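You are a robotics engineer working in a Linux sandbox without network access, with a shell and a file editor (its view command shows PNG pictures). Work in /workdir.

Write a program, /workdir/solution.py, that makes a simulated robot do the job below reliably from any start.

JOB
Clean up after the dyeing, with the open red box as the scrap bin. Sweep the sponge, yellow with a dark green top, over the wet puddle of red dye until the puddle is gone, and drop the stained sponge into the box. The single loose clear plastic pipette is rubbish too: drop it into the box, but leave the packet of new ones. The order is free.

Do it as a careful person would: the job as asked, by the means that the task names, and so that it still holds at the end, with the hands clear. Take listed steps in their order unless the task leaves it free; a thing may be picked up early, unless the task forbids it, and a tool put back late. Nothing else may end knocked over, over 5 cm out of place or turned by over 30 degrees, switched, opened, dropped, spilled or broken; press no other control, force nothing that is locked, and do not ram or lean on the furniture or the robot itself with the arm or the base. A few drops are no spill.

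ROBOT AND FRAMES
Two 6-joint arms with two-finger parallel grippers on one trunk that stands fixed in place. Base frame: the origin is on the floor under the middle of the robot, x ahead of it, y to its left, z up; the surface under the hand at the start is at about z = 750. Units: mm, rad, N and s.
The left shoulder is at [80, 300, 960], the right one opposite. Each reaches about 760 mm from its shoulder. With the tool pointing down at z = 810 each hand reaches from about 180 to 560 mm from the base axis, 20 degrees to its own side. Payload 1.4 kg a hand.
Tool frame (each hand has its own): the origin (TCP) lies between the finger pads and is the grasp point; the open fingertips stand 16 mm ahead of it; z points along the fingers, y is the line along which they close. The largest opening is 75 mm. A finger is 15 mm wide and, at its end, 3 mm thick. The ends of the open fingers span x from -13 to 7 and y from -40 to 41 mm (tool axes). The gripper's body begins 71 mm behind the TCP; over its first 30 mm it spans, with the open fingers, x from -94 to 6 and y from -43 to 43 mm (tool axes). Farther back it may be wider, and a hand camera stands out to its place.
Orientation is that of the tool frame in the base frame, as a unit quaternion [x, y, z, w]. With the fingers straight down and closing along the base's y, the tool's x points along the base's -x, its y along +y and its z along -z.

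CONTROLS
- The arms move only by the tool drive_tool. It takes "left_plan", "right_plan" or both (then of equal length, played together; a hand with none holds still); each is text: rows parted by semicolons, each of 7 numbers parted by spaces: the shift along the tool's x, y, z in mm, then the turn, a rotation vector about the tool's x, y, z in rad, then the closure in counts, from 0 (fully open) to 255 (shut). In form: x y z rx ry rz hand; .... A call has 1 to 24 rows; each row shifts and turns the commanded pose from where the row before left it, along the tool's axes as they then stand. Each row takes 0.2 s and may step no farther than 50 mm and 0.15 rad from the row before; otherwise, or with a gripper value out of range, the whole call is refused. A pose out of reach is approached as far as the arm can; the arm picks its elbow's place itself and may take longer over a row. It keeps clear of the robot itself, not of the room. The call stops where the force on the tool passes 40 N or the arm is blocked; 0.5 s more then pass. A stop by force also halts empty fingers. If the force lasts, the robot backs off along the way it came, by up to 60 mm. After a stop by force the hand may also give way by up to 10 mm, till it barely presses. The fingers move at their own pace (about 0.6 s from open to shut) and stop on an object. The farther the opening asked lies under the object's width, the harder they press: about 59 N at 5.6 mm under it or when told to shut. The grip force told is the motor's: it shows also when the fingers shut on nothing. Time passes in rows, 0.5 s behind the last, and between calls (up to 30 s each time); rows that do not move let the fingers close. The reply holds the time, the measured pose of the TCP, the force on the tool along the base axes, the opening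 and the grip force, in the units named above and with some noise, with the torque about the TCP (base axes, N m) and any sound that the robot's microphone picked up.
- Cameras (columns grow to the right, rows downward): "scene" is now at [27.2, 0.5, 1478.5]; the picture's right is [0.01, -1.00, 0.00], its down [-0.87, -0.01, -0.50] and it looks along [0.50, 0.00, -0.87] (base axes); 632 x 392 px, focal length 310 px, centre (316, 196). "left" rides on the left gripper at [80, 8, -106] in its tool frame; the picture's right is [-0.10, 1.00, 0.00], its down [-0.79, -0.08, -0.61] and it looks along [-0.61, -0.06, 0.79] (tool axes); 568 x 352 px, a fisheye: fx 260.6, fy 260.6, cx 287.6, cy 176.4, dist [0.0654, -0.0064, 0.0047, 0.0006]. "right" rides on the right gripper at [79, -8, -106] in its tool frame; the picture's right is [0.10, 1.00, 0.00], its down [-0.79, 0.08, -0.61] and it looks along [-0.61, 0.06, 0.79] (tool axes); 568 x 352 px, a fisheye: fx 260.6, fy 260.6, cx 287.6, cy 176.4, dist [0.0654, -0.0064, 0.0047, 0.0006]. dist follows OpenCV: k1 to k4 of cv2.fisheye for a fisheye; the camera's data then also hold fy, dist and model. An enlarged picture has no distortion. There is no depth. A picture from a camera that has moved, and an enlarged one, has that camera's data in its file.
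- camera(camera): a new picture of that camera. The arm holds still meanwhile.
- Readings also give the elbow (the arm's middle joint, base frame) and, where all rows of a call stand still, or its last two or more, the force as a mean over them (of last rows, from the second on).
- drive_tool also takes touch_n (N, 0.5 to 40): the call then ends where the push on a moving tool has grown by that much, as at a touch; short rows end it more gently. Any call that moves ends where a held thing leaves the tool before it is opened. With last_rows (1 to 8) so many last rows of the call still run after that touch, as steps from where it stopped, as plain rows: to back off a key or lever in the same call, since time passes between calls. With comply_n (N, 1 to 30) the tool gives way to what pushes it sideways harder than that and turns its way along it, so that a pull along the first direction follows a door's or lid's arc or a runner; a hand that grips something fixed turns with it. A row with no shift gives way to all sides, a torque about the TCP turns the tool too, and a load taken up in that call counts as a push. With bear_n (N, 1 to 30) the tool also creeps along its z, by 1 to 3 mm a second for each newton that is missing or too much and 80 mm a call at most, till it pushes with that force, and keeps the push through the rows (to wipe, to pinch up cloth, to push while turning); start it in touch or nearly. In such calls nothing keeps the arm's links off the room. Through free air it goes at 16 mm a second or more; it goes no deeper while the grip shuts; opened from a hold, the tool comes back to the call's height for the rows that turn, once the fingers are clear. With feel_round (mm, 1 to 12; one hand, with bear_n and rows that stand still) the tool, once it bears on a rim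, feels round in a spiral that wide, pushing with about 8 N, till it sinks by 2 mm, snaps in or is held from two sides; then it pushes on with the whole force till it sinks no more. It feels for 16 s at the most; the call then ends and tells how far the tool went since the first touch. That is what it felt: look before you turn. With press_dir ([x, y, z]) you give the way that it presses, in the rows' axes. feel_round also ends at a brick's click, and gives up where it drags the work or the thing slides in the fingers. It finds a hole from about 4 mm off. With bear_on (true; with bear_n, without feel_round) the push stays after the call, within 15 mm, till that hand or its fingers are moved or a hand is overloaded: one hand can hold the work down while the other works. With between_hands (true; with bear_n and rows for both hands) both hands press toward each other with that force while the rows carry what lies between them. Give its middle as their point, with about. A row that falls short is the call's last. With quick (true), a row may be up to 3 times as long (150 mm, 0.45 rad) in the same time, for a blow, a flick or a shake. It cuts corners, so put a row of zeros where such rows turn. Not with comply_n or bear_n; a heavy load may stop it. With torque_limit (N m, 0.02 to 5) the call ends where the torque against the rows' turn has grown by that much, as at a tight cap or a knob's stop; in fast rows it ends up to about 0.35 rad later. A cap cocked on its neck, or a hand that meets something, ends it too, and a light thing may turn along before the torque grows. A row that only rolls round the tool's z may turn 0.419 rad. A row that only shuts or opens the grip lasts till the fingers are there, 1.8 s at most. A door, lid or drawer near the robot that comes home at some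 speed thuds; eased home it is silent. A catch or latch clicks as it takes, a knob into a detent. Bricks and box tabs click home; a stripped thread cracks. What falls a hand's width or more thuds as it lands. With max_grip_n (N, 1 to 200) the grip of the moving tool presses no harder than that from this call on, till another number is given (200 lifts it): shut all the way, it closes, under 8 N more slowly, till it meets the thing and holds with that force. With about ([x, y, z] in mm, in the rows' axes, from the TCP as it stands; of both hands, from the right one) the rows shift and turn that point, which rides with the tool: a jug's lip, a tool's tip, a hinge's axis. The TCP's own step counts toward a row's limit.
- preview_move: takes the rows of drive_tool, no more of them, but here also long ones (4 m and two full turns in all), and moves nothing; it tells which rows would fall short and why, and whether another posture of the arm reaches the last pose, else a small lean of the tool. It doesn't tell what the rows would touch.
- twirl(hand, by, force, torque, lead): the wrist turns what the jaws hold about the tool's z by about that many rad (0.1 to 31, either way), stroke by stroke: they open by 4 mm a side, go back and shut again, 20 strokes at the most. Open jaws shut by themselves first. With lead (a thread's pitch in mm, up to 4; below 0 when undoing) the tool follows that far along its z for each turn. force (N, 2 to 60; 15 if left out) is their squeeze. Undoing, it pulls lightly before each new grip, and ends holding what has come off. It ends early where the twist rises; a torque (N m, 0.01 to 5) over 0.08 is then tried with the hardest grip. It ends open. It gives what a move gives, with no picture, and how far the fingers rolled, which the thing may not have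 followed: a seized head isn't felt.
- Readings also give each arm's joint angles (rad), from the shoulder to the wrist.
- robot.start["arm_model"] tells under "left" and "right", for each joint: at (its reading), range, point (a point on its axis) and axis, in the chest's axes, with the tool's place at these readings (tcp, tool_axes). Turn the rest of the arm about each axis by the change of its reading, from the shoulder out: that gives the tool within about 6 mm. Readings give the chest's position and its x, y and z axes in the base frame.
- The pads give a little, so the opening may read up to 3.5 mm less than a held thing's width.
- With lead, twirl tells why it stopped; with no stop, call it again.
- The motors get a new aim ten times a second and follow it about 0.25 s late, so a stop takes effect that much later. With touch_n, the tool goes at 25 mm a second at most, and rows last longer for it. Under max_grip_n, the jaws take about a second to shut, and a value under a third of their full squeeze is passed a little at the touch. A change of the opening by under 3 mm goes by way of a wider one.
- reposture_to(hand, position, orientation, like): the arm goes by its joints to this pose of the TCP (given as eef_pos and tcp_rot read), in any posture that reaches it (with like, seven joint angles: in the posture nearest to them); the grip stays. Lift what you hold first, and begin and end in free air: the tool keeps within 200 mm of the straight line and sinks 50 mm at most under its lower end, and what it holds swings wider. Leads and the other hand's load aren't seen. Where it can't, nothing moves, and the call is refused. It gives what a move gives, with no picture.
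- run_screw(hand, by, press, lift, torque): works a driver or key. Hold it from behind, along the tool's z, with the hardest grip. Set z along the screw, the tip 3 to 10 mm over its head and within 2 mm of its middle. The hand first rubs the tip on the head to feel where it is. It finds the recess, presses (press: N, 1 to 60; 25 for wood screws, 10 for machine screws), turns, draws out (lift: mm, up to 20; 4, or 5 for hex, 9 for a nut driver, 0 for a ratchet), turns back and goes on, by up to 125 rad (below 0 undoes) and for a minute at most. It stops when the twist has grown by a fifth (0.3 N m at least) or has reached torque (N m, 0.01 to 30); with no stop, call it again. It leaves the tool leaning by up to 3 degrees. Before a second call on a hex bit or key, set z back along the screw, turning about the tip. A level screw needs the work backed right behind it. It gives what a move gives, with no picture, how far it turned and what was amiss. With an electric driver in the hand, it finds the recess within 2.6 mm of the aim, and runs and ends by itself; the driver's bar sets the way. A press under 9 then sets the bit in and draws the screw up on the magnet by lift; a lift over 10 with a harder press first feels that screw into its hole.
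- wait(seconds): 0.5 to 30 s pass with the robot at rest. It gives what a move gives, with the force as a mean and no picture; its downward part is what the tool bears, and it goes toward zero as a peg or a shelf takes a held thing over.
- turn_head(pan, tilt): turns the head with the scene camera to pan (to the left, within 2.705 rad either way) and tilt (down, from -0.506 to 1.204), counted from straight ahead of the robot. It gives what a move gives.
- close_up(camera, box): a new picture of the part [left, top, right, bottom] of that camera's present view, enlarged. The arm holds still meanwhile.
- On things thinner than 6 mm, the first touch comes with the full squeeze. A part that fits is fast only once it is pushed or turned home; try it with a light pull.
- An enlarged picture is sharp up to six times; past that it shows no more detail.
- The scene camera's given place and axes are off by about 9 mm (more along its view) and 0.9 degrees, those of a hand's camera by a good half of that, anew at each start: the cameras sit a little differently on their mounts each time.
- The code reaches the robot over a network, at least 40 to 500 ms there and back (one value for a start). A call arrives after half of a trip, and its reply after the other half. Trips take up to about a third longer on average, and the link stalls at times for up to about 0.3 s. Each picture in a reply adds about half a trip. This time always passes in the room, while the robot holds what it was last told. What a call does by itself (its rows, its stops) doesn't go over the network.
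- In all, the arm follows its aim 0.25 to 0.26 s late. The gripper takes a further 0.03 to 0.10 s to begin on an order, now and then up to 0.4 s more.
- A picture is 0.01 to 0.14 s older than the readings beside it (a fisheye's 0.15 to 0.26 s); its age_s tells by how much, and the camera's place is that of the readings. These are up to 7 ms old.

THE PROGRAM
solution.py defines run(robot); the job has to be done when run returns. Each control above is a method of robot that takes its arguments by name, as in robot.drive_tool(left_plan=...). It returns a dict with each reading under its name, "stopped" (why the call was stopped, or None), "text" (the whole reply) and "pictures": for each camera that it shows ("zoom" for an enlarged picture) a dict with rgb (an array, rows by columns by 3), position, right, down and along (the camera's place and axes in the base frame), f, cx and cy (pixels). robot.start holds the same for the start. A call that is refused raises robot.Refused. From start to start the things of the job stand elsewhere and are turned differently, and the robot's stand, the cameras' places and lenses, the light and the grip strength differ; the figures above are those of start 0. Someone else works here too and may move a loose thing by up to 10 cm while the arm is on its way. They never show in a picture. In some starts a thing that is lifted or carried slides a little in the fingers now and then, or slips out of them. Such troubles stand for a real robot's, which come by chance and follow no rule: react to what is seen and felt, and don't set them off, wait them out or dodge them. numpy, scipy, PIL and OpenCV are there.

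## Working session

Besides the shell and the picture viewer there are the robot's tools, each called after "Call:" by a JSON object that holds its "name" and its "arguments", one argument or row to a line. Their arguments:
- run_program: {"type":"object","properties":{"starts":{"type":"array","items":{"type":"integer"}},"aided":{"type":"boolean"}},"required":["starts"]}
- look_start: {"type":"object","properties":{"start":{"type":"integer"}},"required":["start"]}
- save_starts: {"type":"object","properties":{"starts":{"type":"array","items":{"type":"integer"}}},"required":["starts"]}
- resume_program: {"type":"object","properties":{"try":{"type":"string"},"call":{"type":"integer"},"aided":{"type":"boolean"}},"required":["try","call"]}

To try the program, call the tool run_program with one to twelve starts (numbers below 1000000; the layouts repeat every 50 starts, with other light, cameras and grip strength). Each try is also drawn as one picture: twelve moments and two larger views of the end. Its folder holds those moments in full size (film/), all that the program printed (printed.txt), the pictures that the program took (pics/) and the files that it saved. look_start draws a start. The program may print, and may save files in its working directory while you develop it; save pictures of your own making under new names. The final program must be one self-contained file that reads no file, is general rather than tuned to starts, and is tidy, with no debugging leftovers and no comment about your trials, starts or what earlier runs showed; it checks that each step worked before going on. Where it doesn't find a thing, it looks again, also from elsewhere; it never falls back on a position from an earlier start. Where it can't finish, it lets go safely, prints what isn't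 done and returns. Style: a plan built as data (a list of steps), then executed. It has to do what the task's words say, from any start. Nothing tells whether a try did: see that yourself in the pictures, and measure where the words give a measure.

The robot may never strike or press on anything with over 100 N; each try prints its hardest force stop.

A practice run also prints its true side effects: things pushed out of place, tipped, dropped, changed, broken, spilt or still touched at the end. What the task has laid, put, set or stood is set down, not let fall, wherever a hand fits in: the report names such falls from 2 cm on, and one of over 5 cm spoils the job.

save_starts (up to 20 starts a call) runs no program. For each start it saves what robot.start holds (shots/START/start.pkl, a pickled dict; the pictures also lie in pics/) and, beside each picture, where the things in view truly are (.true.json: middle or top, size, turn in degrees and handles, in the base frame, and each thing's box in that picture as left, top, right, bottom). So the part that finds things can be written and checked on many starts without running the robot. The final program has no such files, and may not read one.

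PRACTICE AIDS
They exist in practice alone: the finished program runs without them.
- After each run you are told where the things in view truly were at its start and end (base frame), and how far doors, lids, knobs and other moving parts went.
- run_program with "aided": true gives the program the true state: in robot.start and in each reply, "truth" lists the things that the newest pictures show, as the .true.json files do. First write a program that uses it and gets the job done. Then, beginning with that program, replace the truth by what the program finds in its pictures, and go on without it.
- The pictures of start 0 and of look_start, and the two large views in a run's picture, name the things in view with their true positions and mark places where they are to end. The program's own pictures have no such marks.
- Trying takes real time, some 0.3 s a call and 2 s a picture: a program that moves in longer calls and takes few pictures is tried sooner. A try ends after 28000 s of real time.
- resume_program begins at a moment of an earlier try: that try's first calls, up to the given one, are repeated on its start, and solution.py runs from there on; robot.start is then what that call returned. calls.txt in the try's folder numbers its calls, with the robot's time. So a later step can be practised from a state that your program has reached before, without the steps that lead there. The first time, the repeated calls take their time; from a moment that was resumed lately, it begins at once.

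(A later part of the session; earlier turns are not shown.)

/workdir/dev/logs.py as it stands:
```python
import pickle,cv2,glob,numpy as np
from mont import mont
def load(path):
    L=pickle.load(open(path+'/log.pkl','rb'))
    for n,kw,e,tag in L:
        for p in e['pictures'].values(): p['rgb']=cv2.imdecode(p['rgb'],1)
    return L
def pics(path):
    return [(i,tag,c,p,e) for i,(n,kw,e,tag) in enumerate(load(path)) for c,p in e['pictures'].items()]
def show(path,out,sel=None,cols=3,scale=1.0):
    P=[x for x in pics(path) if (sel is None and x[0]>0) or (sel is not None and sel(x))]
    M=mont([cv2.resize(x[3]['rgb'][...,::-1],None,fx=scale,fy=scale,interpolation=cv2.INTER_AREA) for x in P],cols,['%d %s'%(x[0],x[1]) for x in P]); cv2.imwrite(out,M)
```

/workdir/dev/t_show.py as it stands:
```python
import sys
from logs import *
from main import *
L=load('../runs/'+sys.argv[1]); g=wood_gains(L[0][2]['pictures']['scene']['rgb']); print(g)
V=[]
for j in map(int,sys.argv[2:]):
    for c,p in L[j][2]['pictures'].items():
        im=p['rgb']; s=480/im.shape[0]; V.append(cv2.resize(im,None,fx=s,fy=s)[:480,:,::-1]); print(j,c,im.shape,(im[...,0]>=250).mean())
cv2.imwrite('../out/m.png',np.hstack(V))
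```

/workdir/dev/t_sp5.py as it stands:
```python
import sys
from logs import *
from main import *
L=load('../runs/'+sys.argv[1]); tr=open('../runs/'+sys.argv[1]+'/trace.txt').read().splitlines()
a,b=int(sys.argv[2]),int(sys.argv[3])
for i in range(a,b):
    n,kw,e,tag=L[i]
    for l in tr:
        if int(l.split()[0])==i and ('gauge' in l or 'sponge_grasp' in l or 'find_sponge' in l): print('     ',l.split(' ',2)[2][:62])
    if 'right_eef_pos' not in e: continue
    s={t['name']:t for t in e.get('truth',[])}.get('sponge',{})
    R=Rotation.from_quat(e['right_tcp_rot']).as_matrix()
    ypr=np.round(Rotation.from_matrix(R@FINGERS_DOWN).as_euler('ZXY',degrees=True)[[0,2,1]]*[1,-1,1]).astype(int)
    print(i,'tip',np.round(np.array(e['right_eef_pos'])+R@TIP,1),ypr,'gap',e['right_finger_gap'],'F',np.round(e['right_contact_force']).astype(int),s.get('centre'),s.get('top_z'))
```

View /workdir/out/m.png

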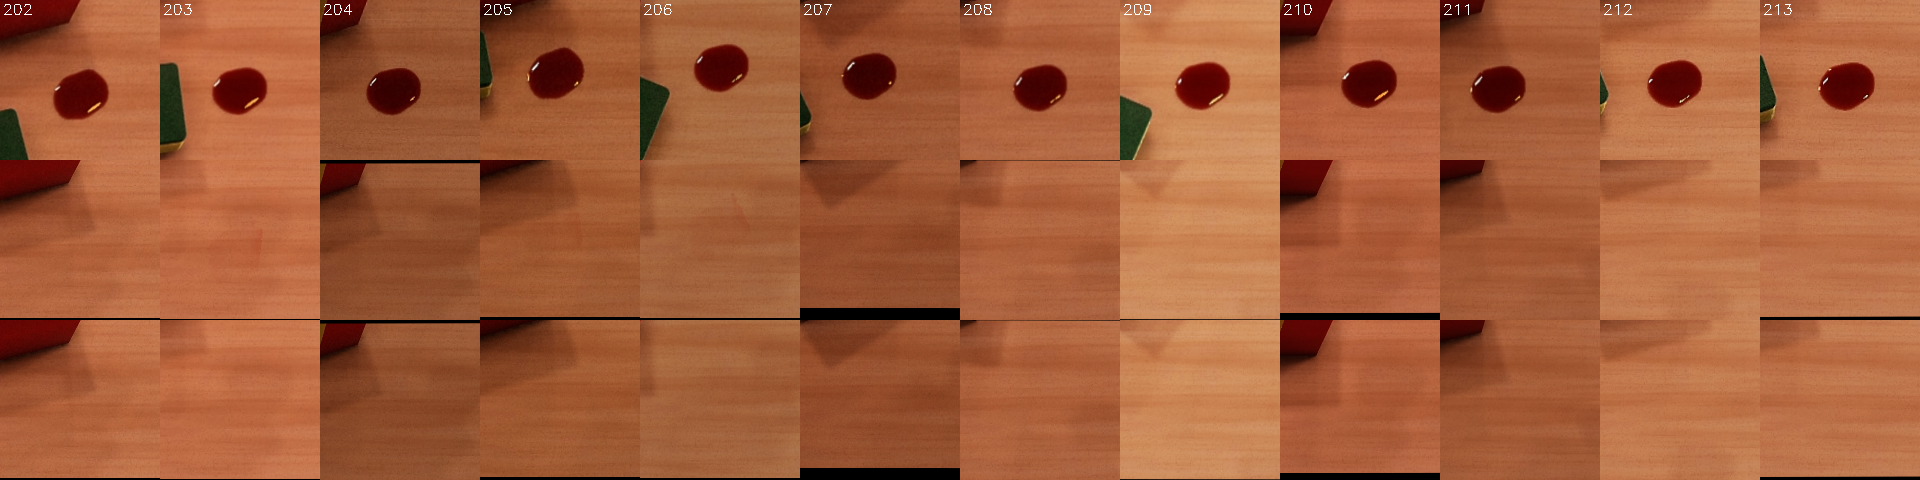

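Call:
{"name": "run_program", "arguments": {
  "starts": [214,215,216,217,218,219,220,221,222,223,224,225],
  "aided": true
}}

```text
start 214: the program ran to its end; ended at 280 s after 163 calls; force stops 0; side effects: none; picture: runs/038_start214/film.png
truly, at the start (base frame, mm): sponge middle [393.0, -5.0, 766.0]; gift box middle [662.0, -32.0, 798.0], turned -24.0 degrees; pipette middle [544.0, 262.0, 758.0], turned 33.0 degrees; place mat middle [527.0, 299.0, 751.0], turned -90.0 degrees; spice mould middle [475.0, 425.0, 760.0], turned -90.0 degrees; wooden wick holder middle [548.0, 285.0, 752.0], turned 38.0 degrees; square glass middle [560.0, 351.0, 780.0], turned -93.0 degrees; melting pot middle [538.0, 168.0, 773.0], turned -89.0 degrees; paper cup middle [592.0, 439.0, 796.0], turned 108.0 degrees; long candle wick middle [632.0, 334.0, 757.0], turned -85.0 degrees; fragrance bottle cap middle [617.0, 504.0, 806.0], turned -98.0 degrees; fragrance bottle middle [617.0, 504.0, 780.0], turned -98.0 degrees; short candle wick middle [730.0, -305.0, 756.0], turned 6.0 degrees; short candle wick middle [730.0, -280.0, 756.0], turned 3.0 degrees; short candle wick middle [730.0, -254.0, 756.0], turned 0.0 degrees; candle tin middle [700.0, -480.0, 773.0], turned -90.0 degrees
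truly, at the end (base frame, mm): sponge middle [672.0, -30.0, 777.0]; gift box middle [662.0, -32.0, 798.0], turned -24.0 degrees; pipette middle [663.0, -38.0, 761.0], turned -69.0 degrees; spice mould middle [476.0, 421.0, 760.0], turned -90.0 degrees; square glass middle [561.0, 348.0, 780.0], turned -92.0 degrees; paper cup middle [593.0, 436.0, 796.0], turned 108.0 degrees; place mat middle [529.0, 295.0, 751.0], turned -90.0 degrees; paper towel middle [471.0, 694.0, 751.0], its own corners [[362.0, 583.0, 754.0], [578.0, 581.0, 753.0], [580.0, 806.0, 757.0], [364.0, 808.0, 754.0]], 100% lying open; wooden wick holder middle [550.0, 282.0, 752.0], turned 38.0 degrees; fragrance bottle cap middle [618.0, 501.0, 806.0], turned -98.0 degrees; paper towel middle [481.0, 705.0, 750.0], its own corners [[421.0, 562.0, 750.0], [627.0, 652.0, 750.0], [541.0, 849.0, 752.0], [335.0, 759.0, 748.0]], 100% lying open; fragrance bottle middle [618.0, 501.0, 780.0], turned -98.0 degrees; long candle wick middle [634.0, 331.0, 757.0], turned -84.0 degrees; melting pot middle [541.0, 166.0, 773.0], turned -89.0 degrees
find the box: done
drop the pipette into the box: done
move the hands clear: done
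wipe up the puddle: done
drop the sponge into the box: done
move the hands clear: done

start 215: the program ran to its end; ended at 289 s after 143 calls; force stops 0; side effects: none; picture: runs/038_start215/film.png
truly, at the start (base frame, mm): sponge middle [387.0, -63.0, 766.0]; gift box middle [565.0, -71.0, 798.0], turned -98.0 degrees; pipette middle [494.0, 212.0, 758.0], turned 33.0 degrees; spice mould middle [425.0, 375.0, 760.0], turned -90.0 degrees; square glass middle [510.0, 301.0, 780.0], turned -93.0 degrees; place mat middle [477.0, 249.0, 751.0], turned -90.0 degrees; wooden wick holder middle [498.0, 235.0, 752.0], turned 38.0 degrees; paper cup middle [542.0, 389.0, 796.0], turned 108.0 degrees; long candle wick middle [582.0, 284.0, 757.0], turned -85.0 degrees; melting pot middle [488.0, 118.0, 773.0], turned -89.0 degrees; short candle wick middle [680.0, -304.0, 756.0], turned 0.0 degrees; short candle wick middle [680.0, -330.0, 756.0], turned 3.0 degrees; short candle wick middle [680.0, -355.0, 756.0], turned 6.0 degrees; taper candle middle [713.0, 197.0, 962.0], turned -90.0 degrees; wooden wick holder middle [690.0, -415.0, 751.0], turned -2.0 degrees; leaf mould middle [708.0, 365.0, 755.0], turned -50.0 degrees
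truly, at the end (base frame, mm): sponge middle [571.0, -55.0, 784.0]; gift box middle [565.0, -71.0, 798.0], turned -98.0 degrees; pipette middle [563.0, -95.0, 794.0], turned -36.0 degrees; spice mould middle [424.0, 378.0, 760.0], turned -91.0 degrees; paper cup middle [541.0, 391.0, 796.0], turned 108.0 degrees; paper towel middle [421.0, 644.0, 751.0], its own corners [[312.0, 533.0, 754.0], [528.0, 531.0, 753.0], [530.0, 756.0, 757.0], [314.0, 758.0, 754.0]], 100% lying open; square glass middle [509.0, 303.0, 780.0], turned -93.0 degrees; fragrance bottle cap middle [567.0, 456.0, 806.0], turned -98.0 degrees; paper towel middle [431.0, 655.0, 750.0], its own corners [[371.0, 512.0, 750.0], [577.0, 602.0, 750.0], [491.0, 799.0, 752.0], [285.0, 709.0, 748.0]], 100% lying open; place mat middle [476.0, 252.0, 751.0], turned -90.0 degrees; fragrance bottle middle [567.0, 456.0, 780.0], turned -98.0 degrees; wooden wick holder middle [498.0, 237.0, 752.0], turned 38.0 degrees; long candle wick middle [581.0, 286.0, 757.0], turned -85.0 degrees; candle tin middle [650.0, -530.0, 773.0], turned -90.0 degrees; melting pot middle [487.0, 120.0, 773.0], turned -90.0 degrees; short candle wick middle [680.0, -355.0, 756.0], turned 6.0 degrees
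find the box: done
drop the pipette into the box: done
move the hands clear: done
wipe up the puddle: done
drop the sponge into the box: done
move the hands clear: done

start 216: the program ran to its end; ended at 361 s after 200 calls; force stops 0; side effects: none; picture: runs/038_start216/film.png
truly, at the start (base frame, mm): sponge middle [416.0, -47.0, 766.0]; gift box middle [707.0, -107.0, 798.0], turned 105.0 degrees; pipette middle [544.0, 212.0, 758.0], turned 33.0 degrees; spice mould middle [475.0, 375.0, 760.0], turned -90.0 degrees; place mat middle [527.0, 249.0, 751.0], turned -90.0 degrees; square glass middle [560.0, 301.0, 780.0], turned -93.0 degrees; wooden wick holder middle [548.0, 235.0, 752.0], turned 38.0 degrees; paper cup middle [592.0, 389.0, 796.0], turned 108.0 degrees; melting pot middle [538.0, 118.0, 773.0], turned -89.0 degrees; long candle wick middle [632.0, 284.0, 757.0], turned -85.0 degrees; short candle wick middle [730.0, -304.0, 756.0], turned 0.0 degrees; short candle wick middle [730.0, -330.0, 756.0], turned 3.0 degrees; short candle wick middle [730.0, -355.0, 756.0], turned 6.0 degrees; paper towel middle [471.0, 644.0, 751.0], its own corners [[362.0, 533.0, 754.0], [578.0, 531.0, 753.0], [580.0, 756.0, 757.0], [364.0, 758.0, 754.0]], 100% lying open; wooden wick holder middle [740.0, -415.0, 751.0], turned -2.0 degrees; taper candle middle [763.0, 197.0, 962.0], turned -90.0 degrees
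truly, at the end (base frame, mm): sponge middle [722.0, -114.0, 777.0]; gift box middle [707.0, -107.0, 798.0], turned 105.0 degrees; pipette middle [705.0, -112.0, 760.0], turned 60.0 degrees; spice mould middle [476.0, 372.0, 760.0], turned -90.0 degrees; paper towel middle [471.0, 644.0, 751.0], its own corners [[362.0, 533.0, 754.0], [578.0, 531.0, 753.0], [580.0, 756.0, 757.0], [364.0, 758.0, 754.0]], 100% lying open; paper towel middle [481.0, 655.0, 750.0], its own corners [[421.0, 512.0, 750.0], [627.0, 602.0, 750.0], [541.0, 799.0, 752.0], [335.0, 709.0, 748.0]], 100% lying open; paper cup middle [593.0, 387.0, 796.0], turned 109.0 degrees; square glass middle [562.0, 298.0, 780.0], turned -92.0 degrees; fragrance bottle cap middle [618.0, 452.0, 806.0], turned -97.0 degrees; place mat middle [530.0, 246.0, 751.0], turned -89.0 degrees; fragrance bottle middle [618.0, 452.0, 780.0], turned -97.0 degrees; wooden wick holder middle [551.0, 232.0, 752.0], turned 39.0 degrees; long candle wick middle [635.0, 282.0, 757.0], turned -84.0 degrees
find the box: done
drop the pipette into the box: done
move the hands clear: done
wipe up the puddle: done
drop the sponge into the box: done
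move the hands clear: done

start 217: the program ran to its end; ended at 293 s after 174 calls; force stops 0; side effects: none; picture: runs/038_start217/film.png
truly, at the start (base frame, mm): sponge middle [344.0, -70.0, 766.0]; gift box middle [639.0, -62.0, 798.0], turned -47.0 degrees; pipette middle [494.0, 262.0, 758.0], turned 33.0 degrees; place mat middle [477.0, 299.0, 751.0], turned -90.0 degrees; square glass middle [510.0, 351.0, 780.0], turned -93.0 degrees; wooden wick holder middle [498.0, 285.0, 752.0], turned 38.0 degrees; spice mould middle [425.0, 425.0, 760.0], turned -90.0 degrees; melting pot middle [488.0, 168.0, 773.0], turned -89.0 degrees; paper cup middle [542.0, 439.0, 796.0], turned 108.0 degrees; long candle wick middle [582.0, 334.0, 757.0], turned -85.0 degrees; fragrance bottle cap middle [567.0, 504.0, 806.0], turned -98.0 degrees; fragrance bottle middle [567.0, 504.0, 780.0], turned -98.0 degrees; short candle wick middle [680.0, -305.0, 756.0], turned 6.0 degrees; short candle wick middle [680.0, -280.0, 756.0], turned 3.0 degrees; short candle wick middle [680.0, -254.0, 756.0], turned 0.0 degrees; taper candle middle [713.0, 247.0, 962.0], turned -90.0 degrees
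truly, at the end (base frame, mm): sponge middle [643.0, -55.0, 778.0]; gift box middle [639.0, -62.0, 798.0], turned -47.0 degrees; pipette middle [647.0, -70.0, 761.0], turned 3.0 degrees; spice mould middle [426.0, 422.0, 760.0], turned -90.0 degrees; paper cup middle [543.0, 436.0, 796.0], turned 108.0 degrees; square glass middle [511.0, 348.0, 780.0], turned -92.0 degrees; place mat middle [479.0, 297.0, 751.0], turned -90.0 degrees; fragrance bottle cap middle [567.0, 502.0, 806.0], turned -98.0 degrees; paper towel middle [421.0, 694.0, 751.0], its own corners [[312.0, 583.0, 754.0], [528.0, 581.0, 753.0], [530.0, 806.0, 757.0], [314.0, 808.0, 754.0]], 100% lying open; fragrance bottle middle [567.0, 502.0, 780.0], turned -98.0 degrees; wooden wick holder middle [501.0, 283.0, 752.0], turned 38.0 degrees; paper towel middle [431.0, 705.0, 750.0], its own corners [[371.0, 562.0, 750.0], [577.0, 652.0, 750.0], [491.0, 849.0, 752.0], [285.0, 759.0, 748.0]], 100% lying open; long candle wick middle [584.0, 332.0, 757.0], turned -84.0 degrees; melting pot middle [491.0, 167.0, 773.0], turned -89.0 degrees; candle tin middle [650.0, -480.0, 773.0], turned -90.0 degrees; candle tin middle [645.0, -570.0, 773.0], turned -90.0 degrees
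find the box: done
drop the pipette into the box: done
move the hands clear: done
wipe up the puddle: done
drop the sponge into the box: done
move the hands clear: done

start 218: the program ran to its end; ended at 289 s after 169 calls; force stops 0; side effects: none; picture: runs/038_start218/film.png
truly, at the start (base frame, mm): sponge middle [441.0, 16.0, 766.0]; gift box middle [662.0, -8.0, 798.0], turned 3.0 degrees; pipette middle [544.0, 262.0, 758.0], turned 33.0 degrees; place mat middle [527.0, 299.0, 751.0], turned -90.0 degrees; spice mould middle [475.0, 425.0, 760.0], turned -90.0 degrees; wooden wick holder middle [548.0, 285.0, 752.0], turned 38.0 degrees; square glass middle [560.0, 351.0, 780.0], turned -93.0 degrees; melting pot middle [538.0, 168.0, 773.0], turned -89.0 degrees; paper cup middle [592.0, 439.0, 796.0], turned 108.0 degrees; long candle wick middle [632.0, 334.0, 757.0], turned -85.0 degrees; fragrance bottle cap middle [617.0, 504.0, 806.0], turned -98.0 degrees; fragrance bottle middle [617.0, 504.0, 780.0], turned -98.0 degrees; short candle wick middle [730.0, -305.0, 756.0], turned 6.0 degrees; short candle wick middle [730.0, -280.0, 756.0], turned 3.0 degrees; short candle wick middle [730.0, -254.0, 756.0], turned 0.0 degrees; candle tin middle [700.0, -480.0, 773.0], turned -90.0 degrees
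truly, at the end (base frame, mm): sponge middle [680.0, 3.0, 803.0]; gift box middle [662.0, -8.0, 798.0], turned 3.0 degrees; pipette middle [658.0, -13.0, 761.0], turned -42.0 degrees; spice mould middle [475.0, 423.0, 760.0], turned -90.0 degrees; square glass middle [560.0, 349.0, 780.0], turned -92.0 degrees; paper cup middle [592.0, 437.0, 796.0], turned 108.0 degrees; place mat middle [528.0, 298.0, 751.0], turned -90.0 degrees; paper towel middle [471.0, 694.0, 751.0], its own corners [[362.0, 583.0, 754.0], [578.0, 581.0, 753.0], [580.0, 806.0, 757.0], [364.0, 808.0, 754.0]], 100% lying open; fragrance bottle cap middle [617.0, 502.0, 806.0], turned -98.0 degrees; wooden wick holder middle [550.0, 283.0, 752.0], turned 39.0 degrees; paper towel middle [481.0, 705.0, 750.0], its own corners [[421.0, 562.0, 750.0], [627.0, 652.0, 750.0], [541.0, 849.0, 752.0], [335.0, 759.0, 748.0]], 100% lying open; fragrance bottle middle [617.0, 502.0, 780.0], turned -98.0 degrees; long candle wick middle [633.0, 333.0, 757.0], turned -85.0 degrees; melting pot middle [540.0, 168.0, 773.0], turned -89.0 degrees
find the box: done
drop the pipette into the box: done
move the hands clear: done
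wipe up the puddle: done
drop the sponge into the box: done
move the hands clear: done

start 219: the program ran to its end; ended at 374 s after 242 calls; force stops 0; side effects: none; picture: runs/038_start219/film.png
truly, at the start (base frame, mm): sponge middle [421.0, -101.0, 766.0]; gift box middle [688.0, -218.0, 798.0], turned 170.0 degrees; pipette middle [544.0, 162.0, 758.0], turned 33.0 degrees; spice mould middle [475.0, 325.0, 760.0], turned -90.0 degrees; square glass middle [560.0, 251.0, 780.0], turned -93.0 degrees; place mat middle [527.0, 199.0, 751.0], turned -90.0 degrees; paper cup middle [592.0, 339.0, 796.0], turned 108.0 degrees; wooden wick holder middle [548.0, 185.0, 752.0], turned 38.0 degrees; long candle wick middle [632.0, 234.0, 757.0], turned -85.0 degrees; melting pot middle [538.0, 68.0, 773.0], turned -89.0 degrees; paper towel middle [471.0, 594.0, 751.0], its own corners [[362.0, 483.0, 754.0], [578.0, 481.0, 753.0], [580.0, 706.0, 757.0], [364.0, 708.0, 754.0]], 100% lying open; paper towel middle [481.0, 605.0, 750.0], its own corners [[421.0, 462.0, 750.0], [627.0, 552.0, 750.0], [541.0, 749.0, 752.0], [335.0, 659.0, 748.0]], 100% lying open; short candle wick middle [730.0, -354.0, 756.0], turned 0.0 degrees; short candle wick middle [730.0, -380.0, 756.0], turned 3.0 degrees; short candle wick middle [730.0, -405.0, 756.0], turned 6.0 degrees; leaf mould middle [758.0, 315.0, 755.0], turned -50.0 degrees
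truly, at the end (base frame, mm): sponge middle [706.0, -205.0, 797.0]; gift box middle [688.0, -218.0, 799.0], turned 170.0 degrees; pipette middle [549.0, 132.0, 758.0], turned 29.0 degrees; spice mould middle [474.0, 326.0, 760.0], turned -91.0 degrees; paper towel middle [471.0, 594.0, 751.0], its own corners [[362.0, 483.0, 754.0], [578.0, 481.0, 753.0], [580.0, 706.0, 757.0], [364.0, 708.0, 754.0]], 100% lying open; paper towel middle [481.0, 605.0, 750.0], its own corners [[421.0, 462.0, 750.0], [627.0, 552.0, 750.0], [541.0, 749.0, 752.0], [335.0, 659.0, 748.0]], 100% lying open; paper cup middle [591.0, 340.0, 796.0], turned 108.0 degrees; fragrance bottle cap middle [617.0, 405.0, 806.0], turned -98.0 degrees; fragrance bottle middle [617.0, 405.0, 780.0], turned -98.0 degrees; square glass middle [559.0, 251.0, 780.0], turned -93.0 degrees; place mat middle [526.0, 200.0, 751.0], turned -90.0 degrees; wooden wick holder middle [548.0, 186.0, 752.0], turned 38.0 degrees; long candle wick middle [632.0, 235.0, 757.0], turned -85.0 degrees
find the box: done
drop the pipette into the box: the pipette is not where it was
drop the pipette into the box: neither hand gets the pipette to the box
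drop the pipette into the box: neither hand gets the pipette to the box
drop the pipette into the box: neither hand gets the pipette to the box
drop the pipette into the box: neither hand gets the pipette to the box
drop the pipette into the box: neither hand gets the pipette to the box
drop the pipette into the box: neither hand gets the pipette to the box
drop the pipette into the box: neither hand gets the pipette to the box
drop the pipette into the box: NOT DONE
move the hands clear: done
wipe up the puddle: done
drop the sponge into the box: done
move the hands clear: done

start 220: the program ran to its end; ended at 275 s after 133 calls; force stops 0; side effects: none; picture: runs/038_start220/film.png
truly, at the start (base frame, mm): sponge middle [387.0, -87.0, 766.0]; gift box middle [541.0, 6.0, 798.0], turned 92.0 degrees; pipette middle [544.0, 262.0, 758.0], turned 33.0 degrees; place mat middle [527.0, 299.0, 751.0], turned -90.0 degrees; spice mould middle [475.0, 425.0, 760.0], turned -90.0 degrees; wooden wick holder middle [548.0, 285.0, 752.0], turned 38.0 degrees; square glass middle [560.0, 351.0, 780.0], turned -93.0 degrees; melting pot middle [538.0, 168.0, 773.0], turned -89.0 degrees; paper cup middle [592.0, 439.0, 796.0], turned 108.0 degrees; long candle wick middle [632.0, 334.0, 757.0], turned -85.0 degrees; fragrance bottle cap middle [617.0, 504.0, 806.0], turned -98.0 degrees; fragrance bottle middle [617.0, 504.0, 780.0], turned -98.0 degrees; short candle wick middle [730.0, -305.0, 756.0], turned 6.0 degrees; short candle wick middle [730.0, -280.0, 756.0], turned 3.0 degrees; short candle wick middle [730.0, -254.0, 756.0], turned 0.0 degrees; candle tin middle [700.0, -480.0, 773.0], turned -90.0 degrees
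truly, at the end (base frame, mm): sponge middle [545.0, -4.0, 777.0]; gift box middle [541.0, 6.0, 798.0], turned 91.0 degrees; pipette middle [545.0, 6.0, 761.0], turned -44.0 degrees; spice mould middle [475.0, 423.0, 760.0], turned -90.0 degrees; square glass middle [560.0, 349.0, 780.0], turned -92.0 degrees; paper cup middle [592.0, 437.0, 796.0], turned 108.0 degrees; place mat middle [528.0, 298.0, 751.0], turned -90.0 degrees; paper towel middle [471.0, 694.0, 751.0], its own corners [[362.0, 583.0, 754.0], [578.0, 581.0, 753.0], [580.0, 806.0, 757.0], [364.0, 808.0, 754.0]], 100% lying open; wooden wick holder middle [550.0, 283.0, 752.0], turned 39.0 degrees; fragrance bottle cap middle [617.0, 502.0, 806.0], turned -98.0 degrees; paper towel middle [481.0, 705.0, 750.0], its own corners [[421.0, 562.0, 750.0], [627.0, 652.0, 750.0], [541.0, 849.0, 752.0], [335.0, 759.0, 748.0]], 100% lying open; fragrance bottle middle [617.0, 502.0, 780.0], turned -98.0 degrees; long candle wick middle [633.0, 333.0, 757.0], turned -84.0 degrees; melting pot middle [540.0, 168.0, 773.0], turned -89.0 degrees
find the box: done
drop the pipette into the box: done
move the hands clear: done
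wipe up the puddle: done
drop the sponge into the box: done
move the hands clear: done

start 221: the program ran to its end; ended at 281 s after 137 calls; force stops 0; side effects: none; picture: runs/038_start221/film.png
truly, at the start (base frame, mm): sponge middle [395.0, -113.0, 766.0]; gift box middle [709.0, -178.0, 798.0], turned -106.0 degrees; pipette middle [544.0, 162.0, 758.0], turned 33.0 degrees; spice mould middle [475.0, 325.0, 760.0], turned -90.0 degrees; square glass middle [560.0, 251.0, 780.0], turned -93.0 degrees; place mat middle [527.0, 199.0, 751.0], turned -90.0 degrees; paper cup middle [592.0, 339.0, 796.0], turned 108.0 degrees; wooden wick holder middle [548.0, 185.0, 752.0], turned 38.0 degrees; long candle wick middle [632.0, 234.0, 757.0], turned -85.0 degrees; melting pot middle [538.0, 68.0, 773.0], turned -89.0 degrees; paper towel middle [471.0, 594.0, 751.0], its own corners [[362.0, 483.0, 754.0], [578.0, 481.0, 753.0], [580.0, 706.0, 757.0], [364.0, 708.0, 754.0]], 100% lying open; paper towel middle [481.0, 605.0, 750.0], its own corners [[421.0, 462.0, 750.0], [627.0, 552.0, 750.0], [541.0, 749.0, 752.0], [335.0, 659.0, 748.0]], 100% lying open; short candle wick middle [730.0, -354.0, 756.0], turned 0.0 degrees; short candle wick middle [730.0, -380.0, 756.0], turned 3.0 degrees; short candle wick middle [730.0, -405.0, 756.0], turned 6.0 degrees; leaf mould middle [758.0, 315.0, 755.0], turned -50.0 degrees
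truly, at the end (base frame, mm): sponge middle [715.0, -201.0, 776.0]; gift box middle [709.0, -178.0, 798.0], turned -106.0 degrees; pipette middle [706.0, -176.0, 757.0], turned 33.0 degrees; spice mould middle [475.0, 325.0, 760.0], turned -90.0 degrees; paper towel middle [471.0, 594.0, 751.0], its own corners [[362.0, 483.0, 754.0], [578.0, 481.0, 753.0], [580.0, 706.0, 757.0], [364.0, 708.0, 754.0]], 100% lying open; paper towel middle [481.0, 605.0, 750.0], its own corners [[421.0, 462.0, 750.0], [627.0, 552.0, 750.0], [541.0, 749.0, 752.0], [335.0, 659.0, 748.0]], 100% lying open; paper cup middle [592.0, 339.0, 796.0], turned 108.0 degrees; fragrance bottle cap middle [617.0, 404.0, 806.0], turned -98.0 degrees; square glass middle [560.0, 251.0, 780.0], turned -92.0 degrees; fragrance bottle middle [617.0, 404.0, 780.0], turned -98.0 degrees; place mat middle [528.0, 200.0, 751.0], turned -90.0 degrees; wooden wick holder middle [549.0, 185.0, 752.0], turned 38.0 degrees; long candle wick middle [632.0, 234.0, 757.0], turned -85.0 degrees
find the box: done
drop the pipette into the box: done
move the hands clear: done
wipe up the puddle: done
drop the sponge into the box: done
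move the hands clear: done

start 222: the program ran to its end; ended at 427 s after 236 calls; force stops 0; side effects: none; picture: runs/038_start222/film.png
truly, at the start (base frame, mm): sponge middle [577.0, -32.0, 766.0]; gift box middle [758.0, -71.0, 798.0], turned 66.0 degrees; pipette middle [594.0, 262.0, 758.0], turned 33.0 degrees; spice mould middle [525.0, 425.0, 760.0], turned -90.0 degrees; place mat middle [577.0, 299.0, 751.0], turned -90.0 degrees; wooden wick holder middle [598.0, 285.0, 752.0], turned 38.0 degrees; square glass middle [610.0, 351.0, 780.0], turned -93.0 degrees; melting pot middle [588.0, 168.0, 773.0], turned -89.0 degrees; paper cup middle [642.0, 439.0, 796.0], turned 108.0 degrees; short candle wick middle [780.0, -305.0, 756.0], turned 6.0 degrees; short candle wick middle [780.0, -280.0, 756.0], turned 3.0 degrees; short candle wick middle [780.0, -254.0, 756.0], turned 0.0 degrees; candle tin middle [750.0, -480.0, 773.0], turned -90.0 degrees; wooden wick holder middle [790.0, -365.0, 751.0], turned -2.0 degrees; taper candle middle [813.0, 247.0, 962.0], turned -90.0 degrees; wooden wick holder middle [790.0, -395.0, 751.0], turned 5.0 degrees
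truly, at the end (base frame, mm): sponge middle [662.0, 23.0, 766.0]; gift box middle [758.0, -71.0, 798.0], turned 66.0 degrees; pipette middle [764.0, -71.0, 761.0], turned 23.0 degrees; spice mould middle [527.0, 423.0, 760.0], turned -90.0 degrees; place mat middle [580.0, 297.0, 751.0], turned -90.0 degrees; square glass middle [612.0, 349.0, 780.0], turned -92.0 degrees; paper cup middle [644.0, 437.0, 796.0], turned 109.0 degrees; paper towel middle [521.0, 694.0, 751.0], its own corners [[412.0, 583.0, 754.0], [628.0, 581.0, 753.0], [630.0, 806.0, 757.0], [414.0, 808.0, 754.0]], 100% lying open; wooden wick holder middle [601.0, 283.0, 752.0], turned 39.0 degrees; paper towel middle [531.0, 705.0, 750.0], its own corners [[471.0, 562.0, 750.0], [677.0, 652.0, 750.0], [591.0, 849.0, 752.0], [385.0, 759.0, 748.0]], 100% lying open; fragrance bottle cap middle [668.0, 503.0, 806.0], turned -97.0 degrees; fragrance bottle middle [668.0, 503.0, 780.0], turned -97.0 degrees
find the box: done
drop the pipette into the box: done
move the hands clear: done
wipe up the puddle: the sponge slips as it is lifted
wipe up the puddle: the sponge slips on the way to the puddle
wipe up the puddle: the sponge is out of reach
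wipe up the puddle: the sponge is out of reach
wipe up the puddle: the sponge is out of reach
wipe up the puddle: the sponge is out of reach
wipe up the puddle: NOT DONE
drop the sponge into the box: the sponge is out of reach
drop the sponge into the box: the sponge is out of reach
drop the sponge into the box: the sponge is out of reach
drop the sponge into the box: the sponge is out of reach
drop the sponge into the box: the sponge is out of reach
drop the sponge into the box: the sponge is out of reach
drop the sponge into the box: NOT DONE
move the hands clear: done

start 223: the program ran to its end; ended at 306 s after 167 calls; force stops 0; side effects: none; picture: runs/038_start223/film.png
truly, at the start (base frame, mm): sponge middle [420.0, -130.0, 766.0]; gift box middle [577.0, -74.0, 798.0], turned -1.0 degrees; pipette middle [544.0, 212.0, 758.0], turned 33.0 degrees; spice mould middle [475.0, 375.0, 760.0], turned -90.0 degrees; place mat middle [527.0, 249.0, 751.0], turned -90.0 degrees; square glass middle [560.0, 301.0, 780.0], turned -93.0 degrees; wooden wick holder middle [548.0, 235.0, 752.0], turned 38.0 degrees; paper cup middle [592.0, 389.0, 796.0], turned 108.0 degrees; melting pot middle [538.0, 118.0, 773.0], turned -89.0 degrees; long candle wick middle [632.0, 284.0, 757.0], turned -85.0 degrees; short candle wick middle [730.0, -304.0, 756.0], turned 0.0 degrees; short candle wick middle [730.0, -330.0, 756.0], turned 3.0 degrees; short candle wick middle [730.0, -355.0, 756.0], turned 6.0 degrees; paper towel middle [471.0, 644.0, 751.0], its own corners [[362.0, 533.0, 754.0], [578.0, 531.0, 753.0], [580.0, 756.0, 757.0], [364.0, 758.0, 754.0]], 100% lying open; wooden wick holder middle [740.0, -415.0, 751.0], turned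 -2.0 degrees; taper candle middle [763.0, 197.0, 962.0], turned -90.0 degrees
truly, at the end (base frame, mm): sponge middle [565.0, -81.0, 798.0]; gift box middle [580.0, -75.0, 798.0], turned -1.0 degrees; pipette middle [599.0, -92.0, 805.0], turned -48.0 degrees; spice mould middle [475.0, 373.0, 760.0], turned -90.0 degrees; paper towel middle [471.0, 644.0, 751.0], its own corners [[362.0, 533.0, 754.0], [578.0, 531.0, 753.0], [580.0, 756.0, 757.0], [364.0, 758.0, 754.0]], 100% lying open; paper cup middle [592.0, 387.0, 796.0], turned 108.0 degrees; paper towel middle [481.0, 655.0, 750.0], its own corners [[421.0, 512.0, 750.0], [627.0, 602.0, 750.0], [541.0, 799.0, 752.0], [335.0, 709.0, 748.0]], 100% lying open; square glass middle [560.0, 299.0, 780.0], turned -92.0 degrees; fragrance bottle cap middle [617.0, 452.0, 806.0], turned -98.0 degrees; place mat middle [528.0, 248.0, 751.0], turned -90.0 degrees; fragrance bottle middle [617.0, 452.0, 780.0], turned -98.0 degrees; wooden wick holder middle [549.0, 233.0, 752.0], turned 39.0 degrees; long candle wick middle [633.0, 283.0, 757.0], turned -85.0 degrees
find the box: done
drop the pipette into the box: done
move the hands clear: done
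wipe up the puddle: done
drop the sponge into the box: done
move the hands clear: done

start 224: the program ran to its end; ended at 270 s after 161 calls; force stops 0; side effects: none; picture: runs/038_start224/film.png
truly, at the start (base frame, mm): sponge middle [425.0, -97.0, 766.0]; gift box middle [650.0, -120.0, 798.0], turned -155.0 degrees; pipette middle [544.0, 212.0, 758.0], turned 33.0 degrees; spice mould middle [475.0, 375.0, 760.0], turned -90.0 degrees; place mat middle [527.0, 249.0, 751.0], turned -90.0 degrees; square glass middle [560.0, 301.0, 780.0], turned -93.0 degrees; wooden wick holder middle [548.0, 235.0, 752.0], turned 38.0 degrees; paper cup middle [592.0, 389.0, 796.0], turned 108.0 degrees; melting pot middle [538.0, 118.0, 773.0], turned -89.0 degrees; long candle wick middle [632.0, 284.0, 757.0], turned -85.0 degrees; short candle wick middle [730.0, -304.0, 756.0], turned 0.0 degrees; short candle wick middle [730.0, -330.0, 756.0], turned 3.0 degrees; short candle wick middle [730.0, -355.0, 756.0], turned 6.0 degrees; paper towel middle [471.0, 644.0, 751.0], its own corners [[362.0, 533.0, 754.0], [578.0, 531.0, 753.0], [580.0, 756.0, 757.0], [364.0, 758.0, 754.0]], 100% lying open; wooden wick holder middle [740.0, -415.0, 751.0], turned -2.0 degrees; taper candle middle [763.0, 197.0, 962.0], turned -90.0 degrees
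truly, at the end (base frame, mm): sponge middle [659.0, -131.0, 777.0]; gift box middle [650.0, -120.0, 798.0], turned -155.0 degrees; pipette middle [659.0, -119.0, 761.0], turned -23.0 degrees; spice mould middle [476.0, 372.0, 760.0], turned -90.0 degrees; paper towel middle [471.0, 644.0, 751.0], its own corners [[362.0, 533.0, 754.0], [578.0, 531.0, 753.0], [580.0, 756.0, 757.0], [364.0, 758.0, 754.0]], 100% lying open; paper towel middle [481.0, 655.0, 750.0], its own corners [[421.0, 512.0, 750.0], [627.0, 602.0, 750.0], [541.0, 799.0, 752.0], [335.0, 709.0, 748.0]], 100% lying open; paper cup middle [593.0, 386.0, 796.0], turned 108.0 degrees; square glass middle [561.0, 298.0, 780.0], turned -92.0 degrees; fragrance bottle cap middle [617.0, 451.0, 806.0], turned -98.0 degrees; place mat middle [529.0, 246.0, 751.0], turned -90.0 degrees; fragrance bottle middle [617.0, 451.0, 780.0], turned -98.0 degrees; wooden wick holder middle [550.0, 232.0, 752.0], turned 39.0 degrees; long candle wick middle [634.0, 282.0, 757.0], turned -84.0 degrees
find the box: done
drop the pipette into the box: done
move the hands clear: done
wipe up the puddle: done
drop the sponge into the box: done
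move the hands clear: done

start 225: the program ran to its end; ended at 277 s after 164 calls; force stops 0; side effects: none; picture: runs/038_start225/film.png
truly, at the start (base frame, mm): sponge middle [367.0, -119.0, 766.0]; gift box middle [601.0, -105.0, 798.0], turned 44.0 degrees; pipette middle [494.0, 212.0, 758.0], turned 33.0 degrees; spice mould middle [425.0, 375.0, 760.0], turned -90.0 degrees; square glass middle [510.0, 301.0, 780.0], turned -93.0 degrees; place mat middle [477.0, 249.0, 751.0], turned -90.0 degrees; wooden wick holder middle [498.0, 235.0, 752.0], turned 38.0 degrees; paper cup middle [542.0, 389.0, 796.0], turned 108.0 degrees; long candle wick middle [582.0, 284.0, 757.0], turned -85.0 degrees; melting pot middle [488.0, 118.0, 773.0], turned -89.0 degrees; fragrance bottle middle [567.0, 454.0, 780.0], turned -98.0 degrees; short candle wick middle [680.0, -304.0, 756.0], turned 0.0 degrees; short candle wick middle [680.0, -330.0, 756.0], turned 3.0 degrees; short candle wick middle [680.0, -355.0, 756.0], turned 6.0 degrees; taper candle middle [713.0, 197.0, 962.0], turned -90.0 degrees; leaf mould middle [708.0, 365.0, 755.0], turned -50.0 degrees
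truly, at the end (base frame, mm): sponge middle [613.0, -116.0, 777.0]; gift box middle [601.0, -105.0, 798.0], turned 44.0 degrees; pipette middle [609.0, -108.0, 760.0], turned -1.0 degrees; spice mould middle [426.0, 372.0, 760.0], turned -90.0 degrees; paper cup middle [543.0, 386.0, 796.0], turned 108.0 degrees; paper towel middle [421.0, 644.0, 751.0], its own corners [[312.0, 533.0, 754.0], [528.0, 531.0, 753.0], [530.0, 756.0, 757.0], [314.0, 758.0, 754.0]], 100% lying open; paper towel middle [431.0, 655.0, 750.0], its own corners [[371.0, 512.0, 750.0], [577.0, 602.0, 750.0], [491.0, 799.0, 752.0], [285.0, 709.0, 748.0]], 100% lying open; fragrance bottle cap middle [568.0, 451.0, 806.0], turned -98.0 degrees; square glass middle [511.0, 298.0, 780.0], turned -92.0 degrees; fragrance bottle middle [568.0, 451.0, 780.0], turned -98.0 degrees; place mat middle [479.0, 246.0, 751.0], turned -90.0 degrees; wooden wick holder middle [500.0, 232.0, 752.0], turned 39.0 degrees; long candle wick middle [584.0, 282.0, 757.0], turned -85.0 degrees; candle tin middle [650.0, -530.0, 773.0], turned -90.0 degrees; melting pot middle [490.0, 117.0, 773.0], turned -89.0 degrees; short candle wick middle [680.0, -355.0, 756.0], turned 6.0 degrees
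find the box: done
drop the pipette into the box: done
move the hands clear: done
wipe up the puddle: done
drop the sponge into the box: done
move the hands clear: done
```

```bash
cd /workdir/dev; python3 ev.py 038 | cut -c1-210; cut -c1-110 ../runs/038_start219/trace.txt | grep -v -E 'find_box|mount' | head -30
```

```text
038_start214 stain 0.025 0.015 0.016 | gaps 34 30 27 | | swings 0 relay 0
038_start215 stain 0.017 0.016 | gaps 33 28 27 | 27:pip[ 6 -8  1]@grip | swings 0 relay 0
038_start216 stain 0.024 0.009 0.008 | gaps 32 27 27 | 194:pip[ -3 -10   0]@drop_in_ | swings 0 relay 1
038_start217 stain 0.028 0.016 0.016 | gaps 29 27 27 | | swings 0 relay 0
038_start218 stain 0.060 0.010 0.009 | gaps 33 28 26 | 163:pip[-9 -1  0]@drop_in_ | swings 0 relay 0
038_start219 stain 0.011 0.011 0.011 | gaps 33 28 27 | 19:pip[  1 -23   0]@hover | the pipette is not where it was neither hand gets the pipette to the box neither hand gets the pipette to the box neither hand 
038_start220 stain 0.012 0.013 | gaps 33 27 26 | | swings 0 relay 0
038_start221 stain 0.029 0.031 | gaps 33 27 36 | 131:pip[-3  9  0]@drop_in_ | swings 0 relay 0
038_start222 stain 0.007 | gaps 17 7 7 | 68:pip[3 7 0]@grip 110:spo[8 6 4]@grip 118:spo[-1 -1 -7]@set_down 122:spo[18 13 -1]@set_down 151:spo[22  0 -3]@straddle 164:spo[7 7 0]@grip 202:spo[-23   1  15]@set_down
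038_start223 stain 0.016 0.008 0.006 | gaps 32 26 26 | | swings 0 relay 0
038_start224 stain 0.019 0.002 0.000 | gaps 34 30 36 | | swings 0 relay 0
038_start225 stain 0.033 0.010 0.010 | gaps 30 27 27 | 29:pip[ 5 -6  0]@grip | swings 0 relay 0
12 t11 PRINT find the box: done
14 t11 find_pot [588.4  80.  750. ] yaw 1 s 0.670 
14 t11 find_pipette [561.2 177.5 756.3] yaw 34 s 0.807 
15 t11 find_pipette [561.2 177.5 756.3] yaw 34 s 0.890 
15 t11 plan_drop None
15 t11 plan_drop [ 649. -242.  897.] ypr[ 65.  -6. -43.] cost 0 along 0
15 t11 TAKER right [504. 139. 763.] ypr[34. 36.  0.] cost 30 along -58
21 t33 find_pipette [577.4 167.4 756.3] yaw 39 s 0.531 
30 t42 find_pipette [553.9 153.8 756.3] yaw 39 s 0.484 
30 t42 PRINT drop the pipette into the box: the pipette is not where it was
36 t53 find_pot [615.8  62.3 750. ] yaw 357 s 0.610 
36 t53 find_pipette [579.4 139.  756.3] yaw 39 s 0.730 
37 t53 find_pipette [578.8 138.5 756.3] yaw 39 s 0.824 
37 t53 plan_drop None
37 t53 TAKER left [530. 103. 767.] ypr[39. -0. -9.] cost 118 along -58
41 t69 find_pipette [545.3 134.9 756.3] yaw 37 s 0.737 
45 t75 find_pot [615.8  62.3 750. ] yaw 357 s 0.603 
45 t75 find_pipette [579.4 139.  756.3] yaw 39 s 0.727 
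46 t75 find_pipette [578.8 138.5 756.3] yaw 39 s 0.825 
46 t75 plan_drop None
46 t75 TAKER left [530. 103. 767.] ypr[39. -0. -9.] cost 118 along -58
50 t92 find_pipette [545.4 134.6 756.3] yaw 37 s 0.734 
56 t98 find_pipette [547.8 133.4 756.3] yaw 37 s 0.693 
64 t106 find_pipette [546.1 132.5 756.3] yaw 37 s 0.584 
72 t114 find_pipette [551.3 131.2 756.3] yaw 29 s 0.767 
78 t120 find_pipette [550.6 130.8 756.3] yaw 29 s 0.834 
80 t125 GRIP left [497. 104. 767.] ypr[29. -0. -9.] cost 65 along -58 at [497. 106. 769.]
81 t126    gap 11.9
81 t126 plan_swing 0.0
83 t129 plan_drop None
```

```bash
cd /workdir/dev; cut -c1-110 ../runs/038_start222/trace.txt | grep -A70 'find_puddle' | grep -v -E 'find_box|mount|gauge' | grep -E 'GRIP|gap|PRINT|LET|truth|plan_|None' | head -24
```

```text
109 t210 GRIP right [566. -15. 783.] ypr[-55.  21.  15.] cost 58 along 0 at [569. -12. 794.]
110 t218    gap 16.9
113 t222 PRINT wipe up the puddle: the sponge slips as it is lifted
119 t233 LET GO sponge at [566. -17. 789.] gap 6.5 planned pts [573. -21. 772.]
121 t233    truth sponge [586.0, -20.0, 767.0] gift box [758.0, -71.0, 798.0]
163 t300 GRIP right [616.   5. 775.] ypr[-43.  33.  24.] cost 101 along 0 at [619.   6. 798.]
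164 t306    gap 27.7
170 t317 plan_wipe [ 541. -184.  787.] ypr[14. 33.  0.] cost 0 along 0
194 t369 find_stain None strength 0.007 mean 0.001 change -1.000
195 t369 plan_wipe [ 541. -184.  787.] ypr[14. 33.  0.] cost 0 along 0
200 t380 PRINT wipe up the puddle: the sponge slips on the way to the puddle
208 t396 LET GO sponge at [622.   7. 791.] gap 7.2 planned pts [633.   3. 782.]
210 t396    truth sponge [648.0, 6.0, 767.0] gift box [758.0, -71.0, 798.0]
218 t411 sponge_grasp None
218 t411 PRINT wipe up the puddle: the sponge is out of reach
220 t411 sponge_grasp None
220 t411 PRINT wipe up the puddle: the sponge is out of reach
```

```bash
cd /workdir/dev; cut -c1-110 ../runs/038_start219/trace.txt | grep -v -E 'find_box|mount' | sed -n 31,38p; python3 t_show.py 038_start219 21 84 | tail -1;  python3 t_sp5.py 038_start222 84 124 | cut -c1-120 | grep -v find_sponge
```

```text
86 t132 plan_set_down None
86 t132 plan_drop None
86 t132 plan_drop None
86 t132 plan_drop None
88 t132 plan_set_down None
88 t132 plan_drop None
88 t132 plan_drop None
88 t132 PRINT drop the pipette into the box: neither hand gets the pipette to the box
21 right (352, 568, 3) 0.0011253601152368758
84 tip [ 272.8 -452.6  917.1] [-35   0   0] gap 39.8 F [ 3 -3 -1] [577.0, -32.0, 766.0] 782.0
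      sponge_grasp [571. -24. 771.] ypr[-56.  21.  15.] cost 56 alon
92 tip [558.8 -16.7 902.7] [-57  21  17] gap 39.8 F [-9 -6 -1] [577.0, -32.0, 766.0] 782.0
93 tip [555.  -18.6 896.3] [-57  21  15] gap 74.8 F [-6 -5 -2] [577.0, -32.0, 766.0] 782.0
94 tip [547.3 -19.7 831.4] [-56  21  13] gap 74.8 F [12  8  1] [577.0, -32.0, 766.0] 782.0
95 tip [553.3 -14.4 851.3] [-56  21  17] gap 74.8 F [7 5 1] [577.0, -32.0, 766.0] 782.0
96 tip [550.8 -16.9 854.7] [-56  21  16] gap 74.8 F [4 3 2] [577.0, -32.0, 766.0] 782.0
97 tip [549.4 -15.4 848.2] [-56  21  15] gap 74.8 F [-3 -3  1] [577.0, -32.0, 766.0] 782.0
98 tip [549.5 -15.4 848.2] [-56  21  15] gap 74.8 F [-2 -2  2] [577.0, -32.0, 766.0] 782.0
      sponge_grasp [574. -24. 771.] ypr[-55.  21.  15.] cost 58 alon
100 tip [575.1 -29.9 793.8] [-56  21  13] gap 74.8 F [11  7 -1] [577.0, -32.0, 766.0] 782.0
101 tip [575.  -30.  793.5] [-56  21  13] gap 74.8 F [ 8  5 -2] [577.0, -32.0, 766.0] 782.0
      gauge_sponge [575.8 -22.5 777.1] yaw 125 s 0.924 [90. 60. 32.]
      sponge_grasp [568. -18. 782.] ypr[-55.  21.  15.] cost 58 alon
103 tip [578.3 -24.  804.4] [-55  21  15] gap 74.8 F [ 9  6 -1] [577.0, -32.0, 766.0] 782.0
104 tip [578.2 -24.1 804.2] [-55  21  15] gap 74.8 F [7 4 0] [577.0, -32.0, 766.0] 782.0
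      gauge_sponge [573.9 -19.2 778. ] yaw 125 s 0.925 [90. 60. 32.]
      sponge_grasp [566. -15. 783.] ypr[-55.  21.  15.] cost 58 alon
106 tip [574.8 -18.1 792.2] [-54  21  16] gap 74.8 F [-8 -5  0] [577.0, -32.0, 766.0] 782.0
107 tip [574.4 -18.5 792.6] [-54  21  16] gap 74.8 F [-4 -3  1] [577.0, -32.0, 766.0] 782.0
      gauge_sponge [572.  -18.5 776.7] yaw 128 s 0.909 [90. 60. 32.]
109 tip [576.9 -16.2 780.6] [-55  21  16] gap 74.8 F [0 0 1] [577.0, -32.0, 766.0] 782.0
110 tip [578.9 -17.6 783.2] [-55  22  16] gap 16.9 F [-4 -3  2] [585.0, -26.0, 770.0] 793.0
111 tip [578.4 -16.9 834.2] [-55  21  16] gap 6.7 F [-9 -7  0] [589.0, -21.0, 813.0] 841.0
112 tip [561.7 -28.5 884.1] [-55  21  14] gap 6.7 F [-2  0 -3] [571.0, -31.0, 862.0] 891.0
113 tip [562.4 -25.7 903.3] [-55  21  16] gap 6.7 F [7 5 0] [573.0, -28.0, 882.0] 910.0
114 tip [562.3 -25.6 903.2] [-55  21  16] gap 6.7 F [ 2  2 -2] [573.0, -28.0, 882.0] 910.0
115 tip [558.1 -28.2 902.7] [-55  21  15] gap 6.7 F [-7 -5 -3] [569.0, -30.0, 882.0] 910.0
116 tip [575.4 -17.8 808.9] [-55  21  16] gap 6.7 F [-3 -2  1] [587.0, -19.0, 790.0] 818.0
117 tip [575.2 -16.5 794.1] [-55  21  15] gap 6.6 F [9 6 1] [587.0, -18.0, 775.0] 802.0
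118 tip [573.1 -20.9 778.7] [-55  21  15] gap 6.5 F [8 6 3] [586.0, -19.0, 768.0] 788.0
119 tip [573.1 -20.8 774.9] [-55  21  15] gap 6.5 F [-3 -1  4] [586.0, -20.0, 767.0] 785.0
122 tip [571.1 -22.8 774.8] [-55  21  14] gap 71.9 F [-5 -3  3] [604.0, -7.0, 766.0] 784.0
123 tip [571.2 -22.7 774.9] [-55  21  14] gap 71.9 F [-6 -3  4] [604.0, -7.0, 766.0] 784.0
```

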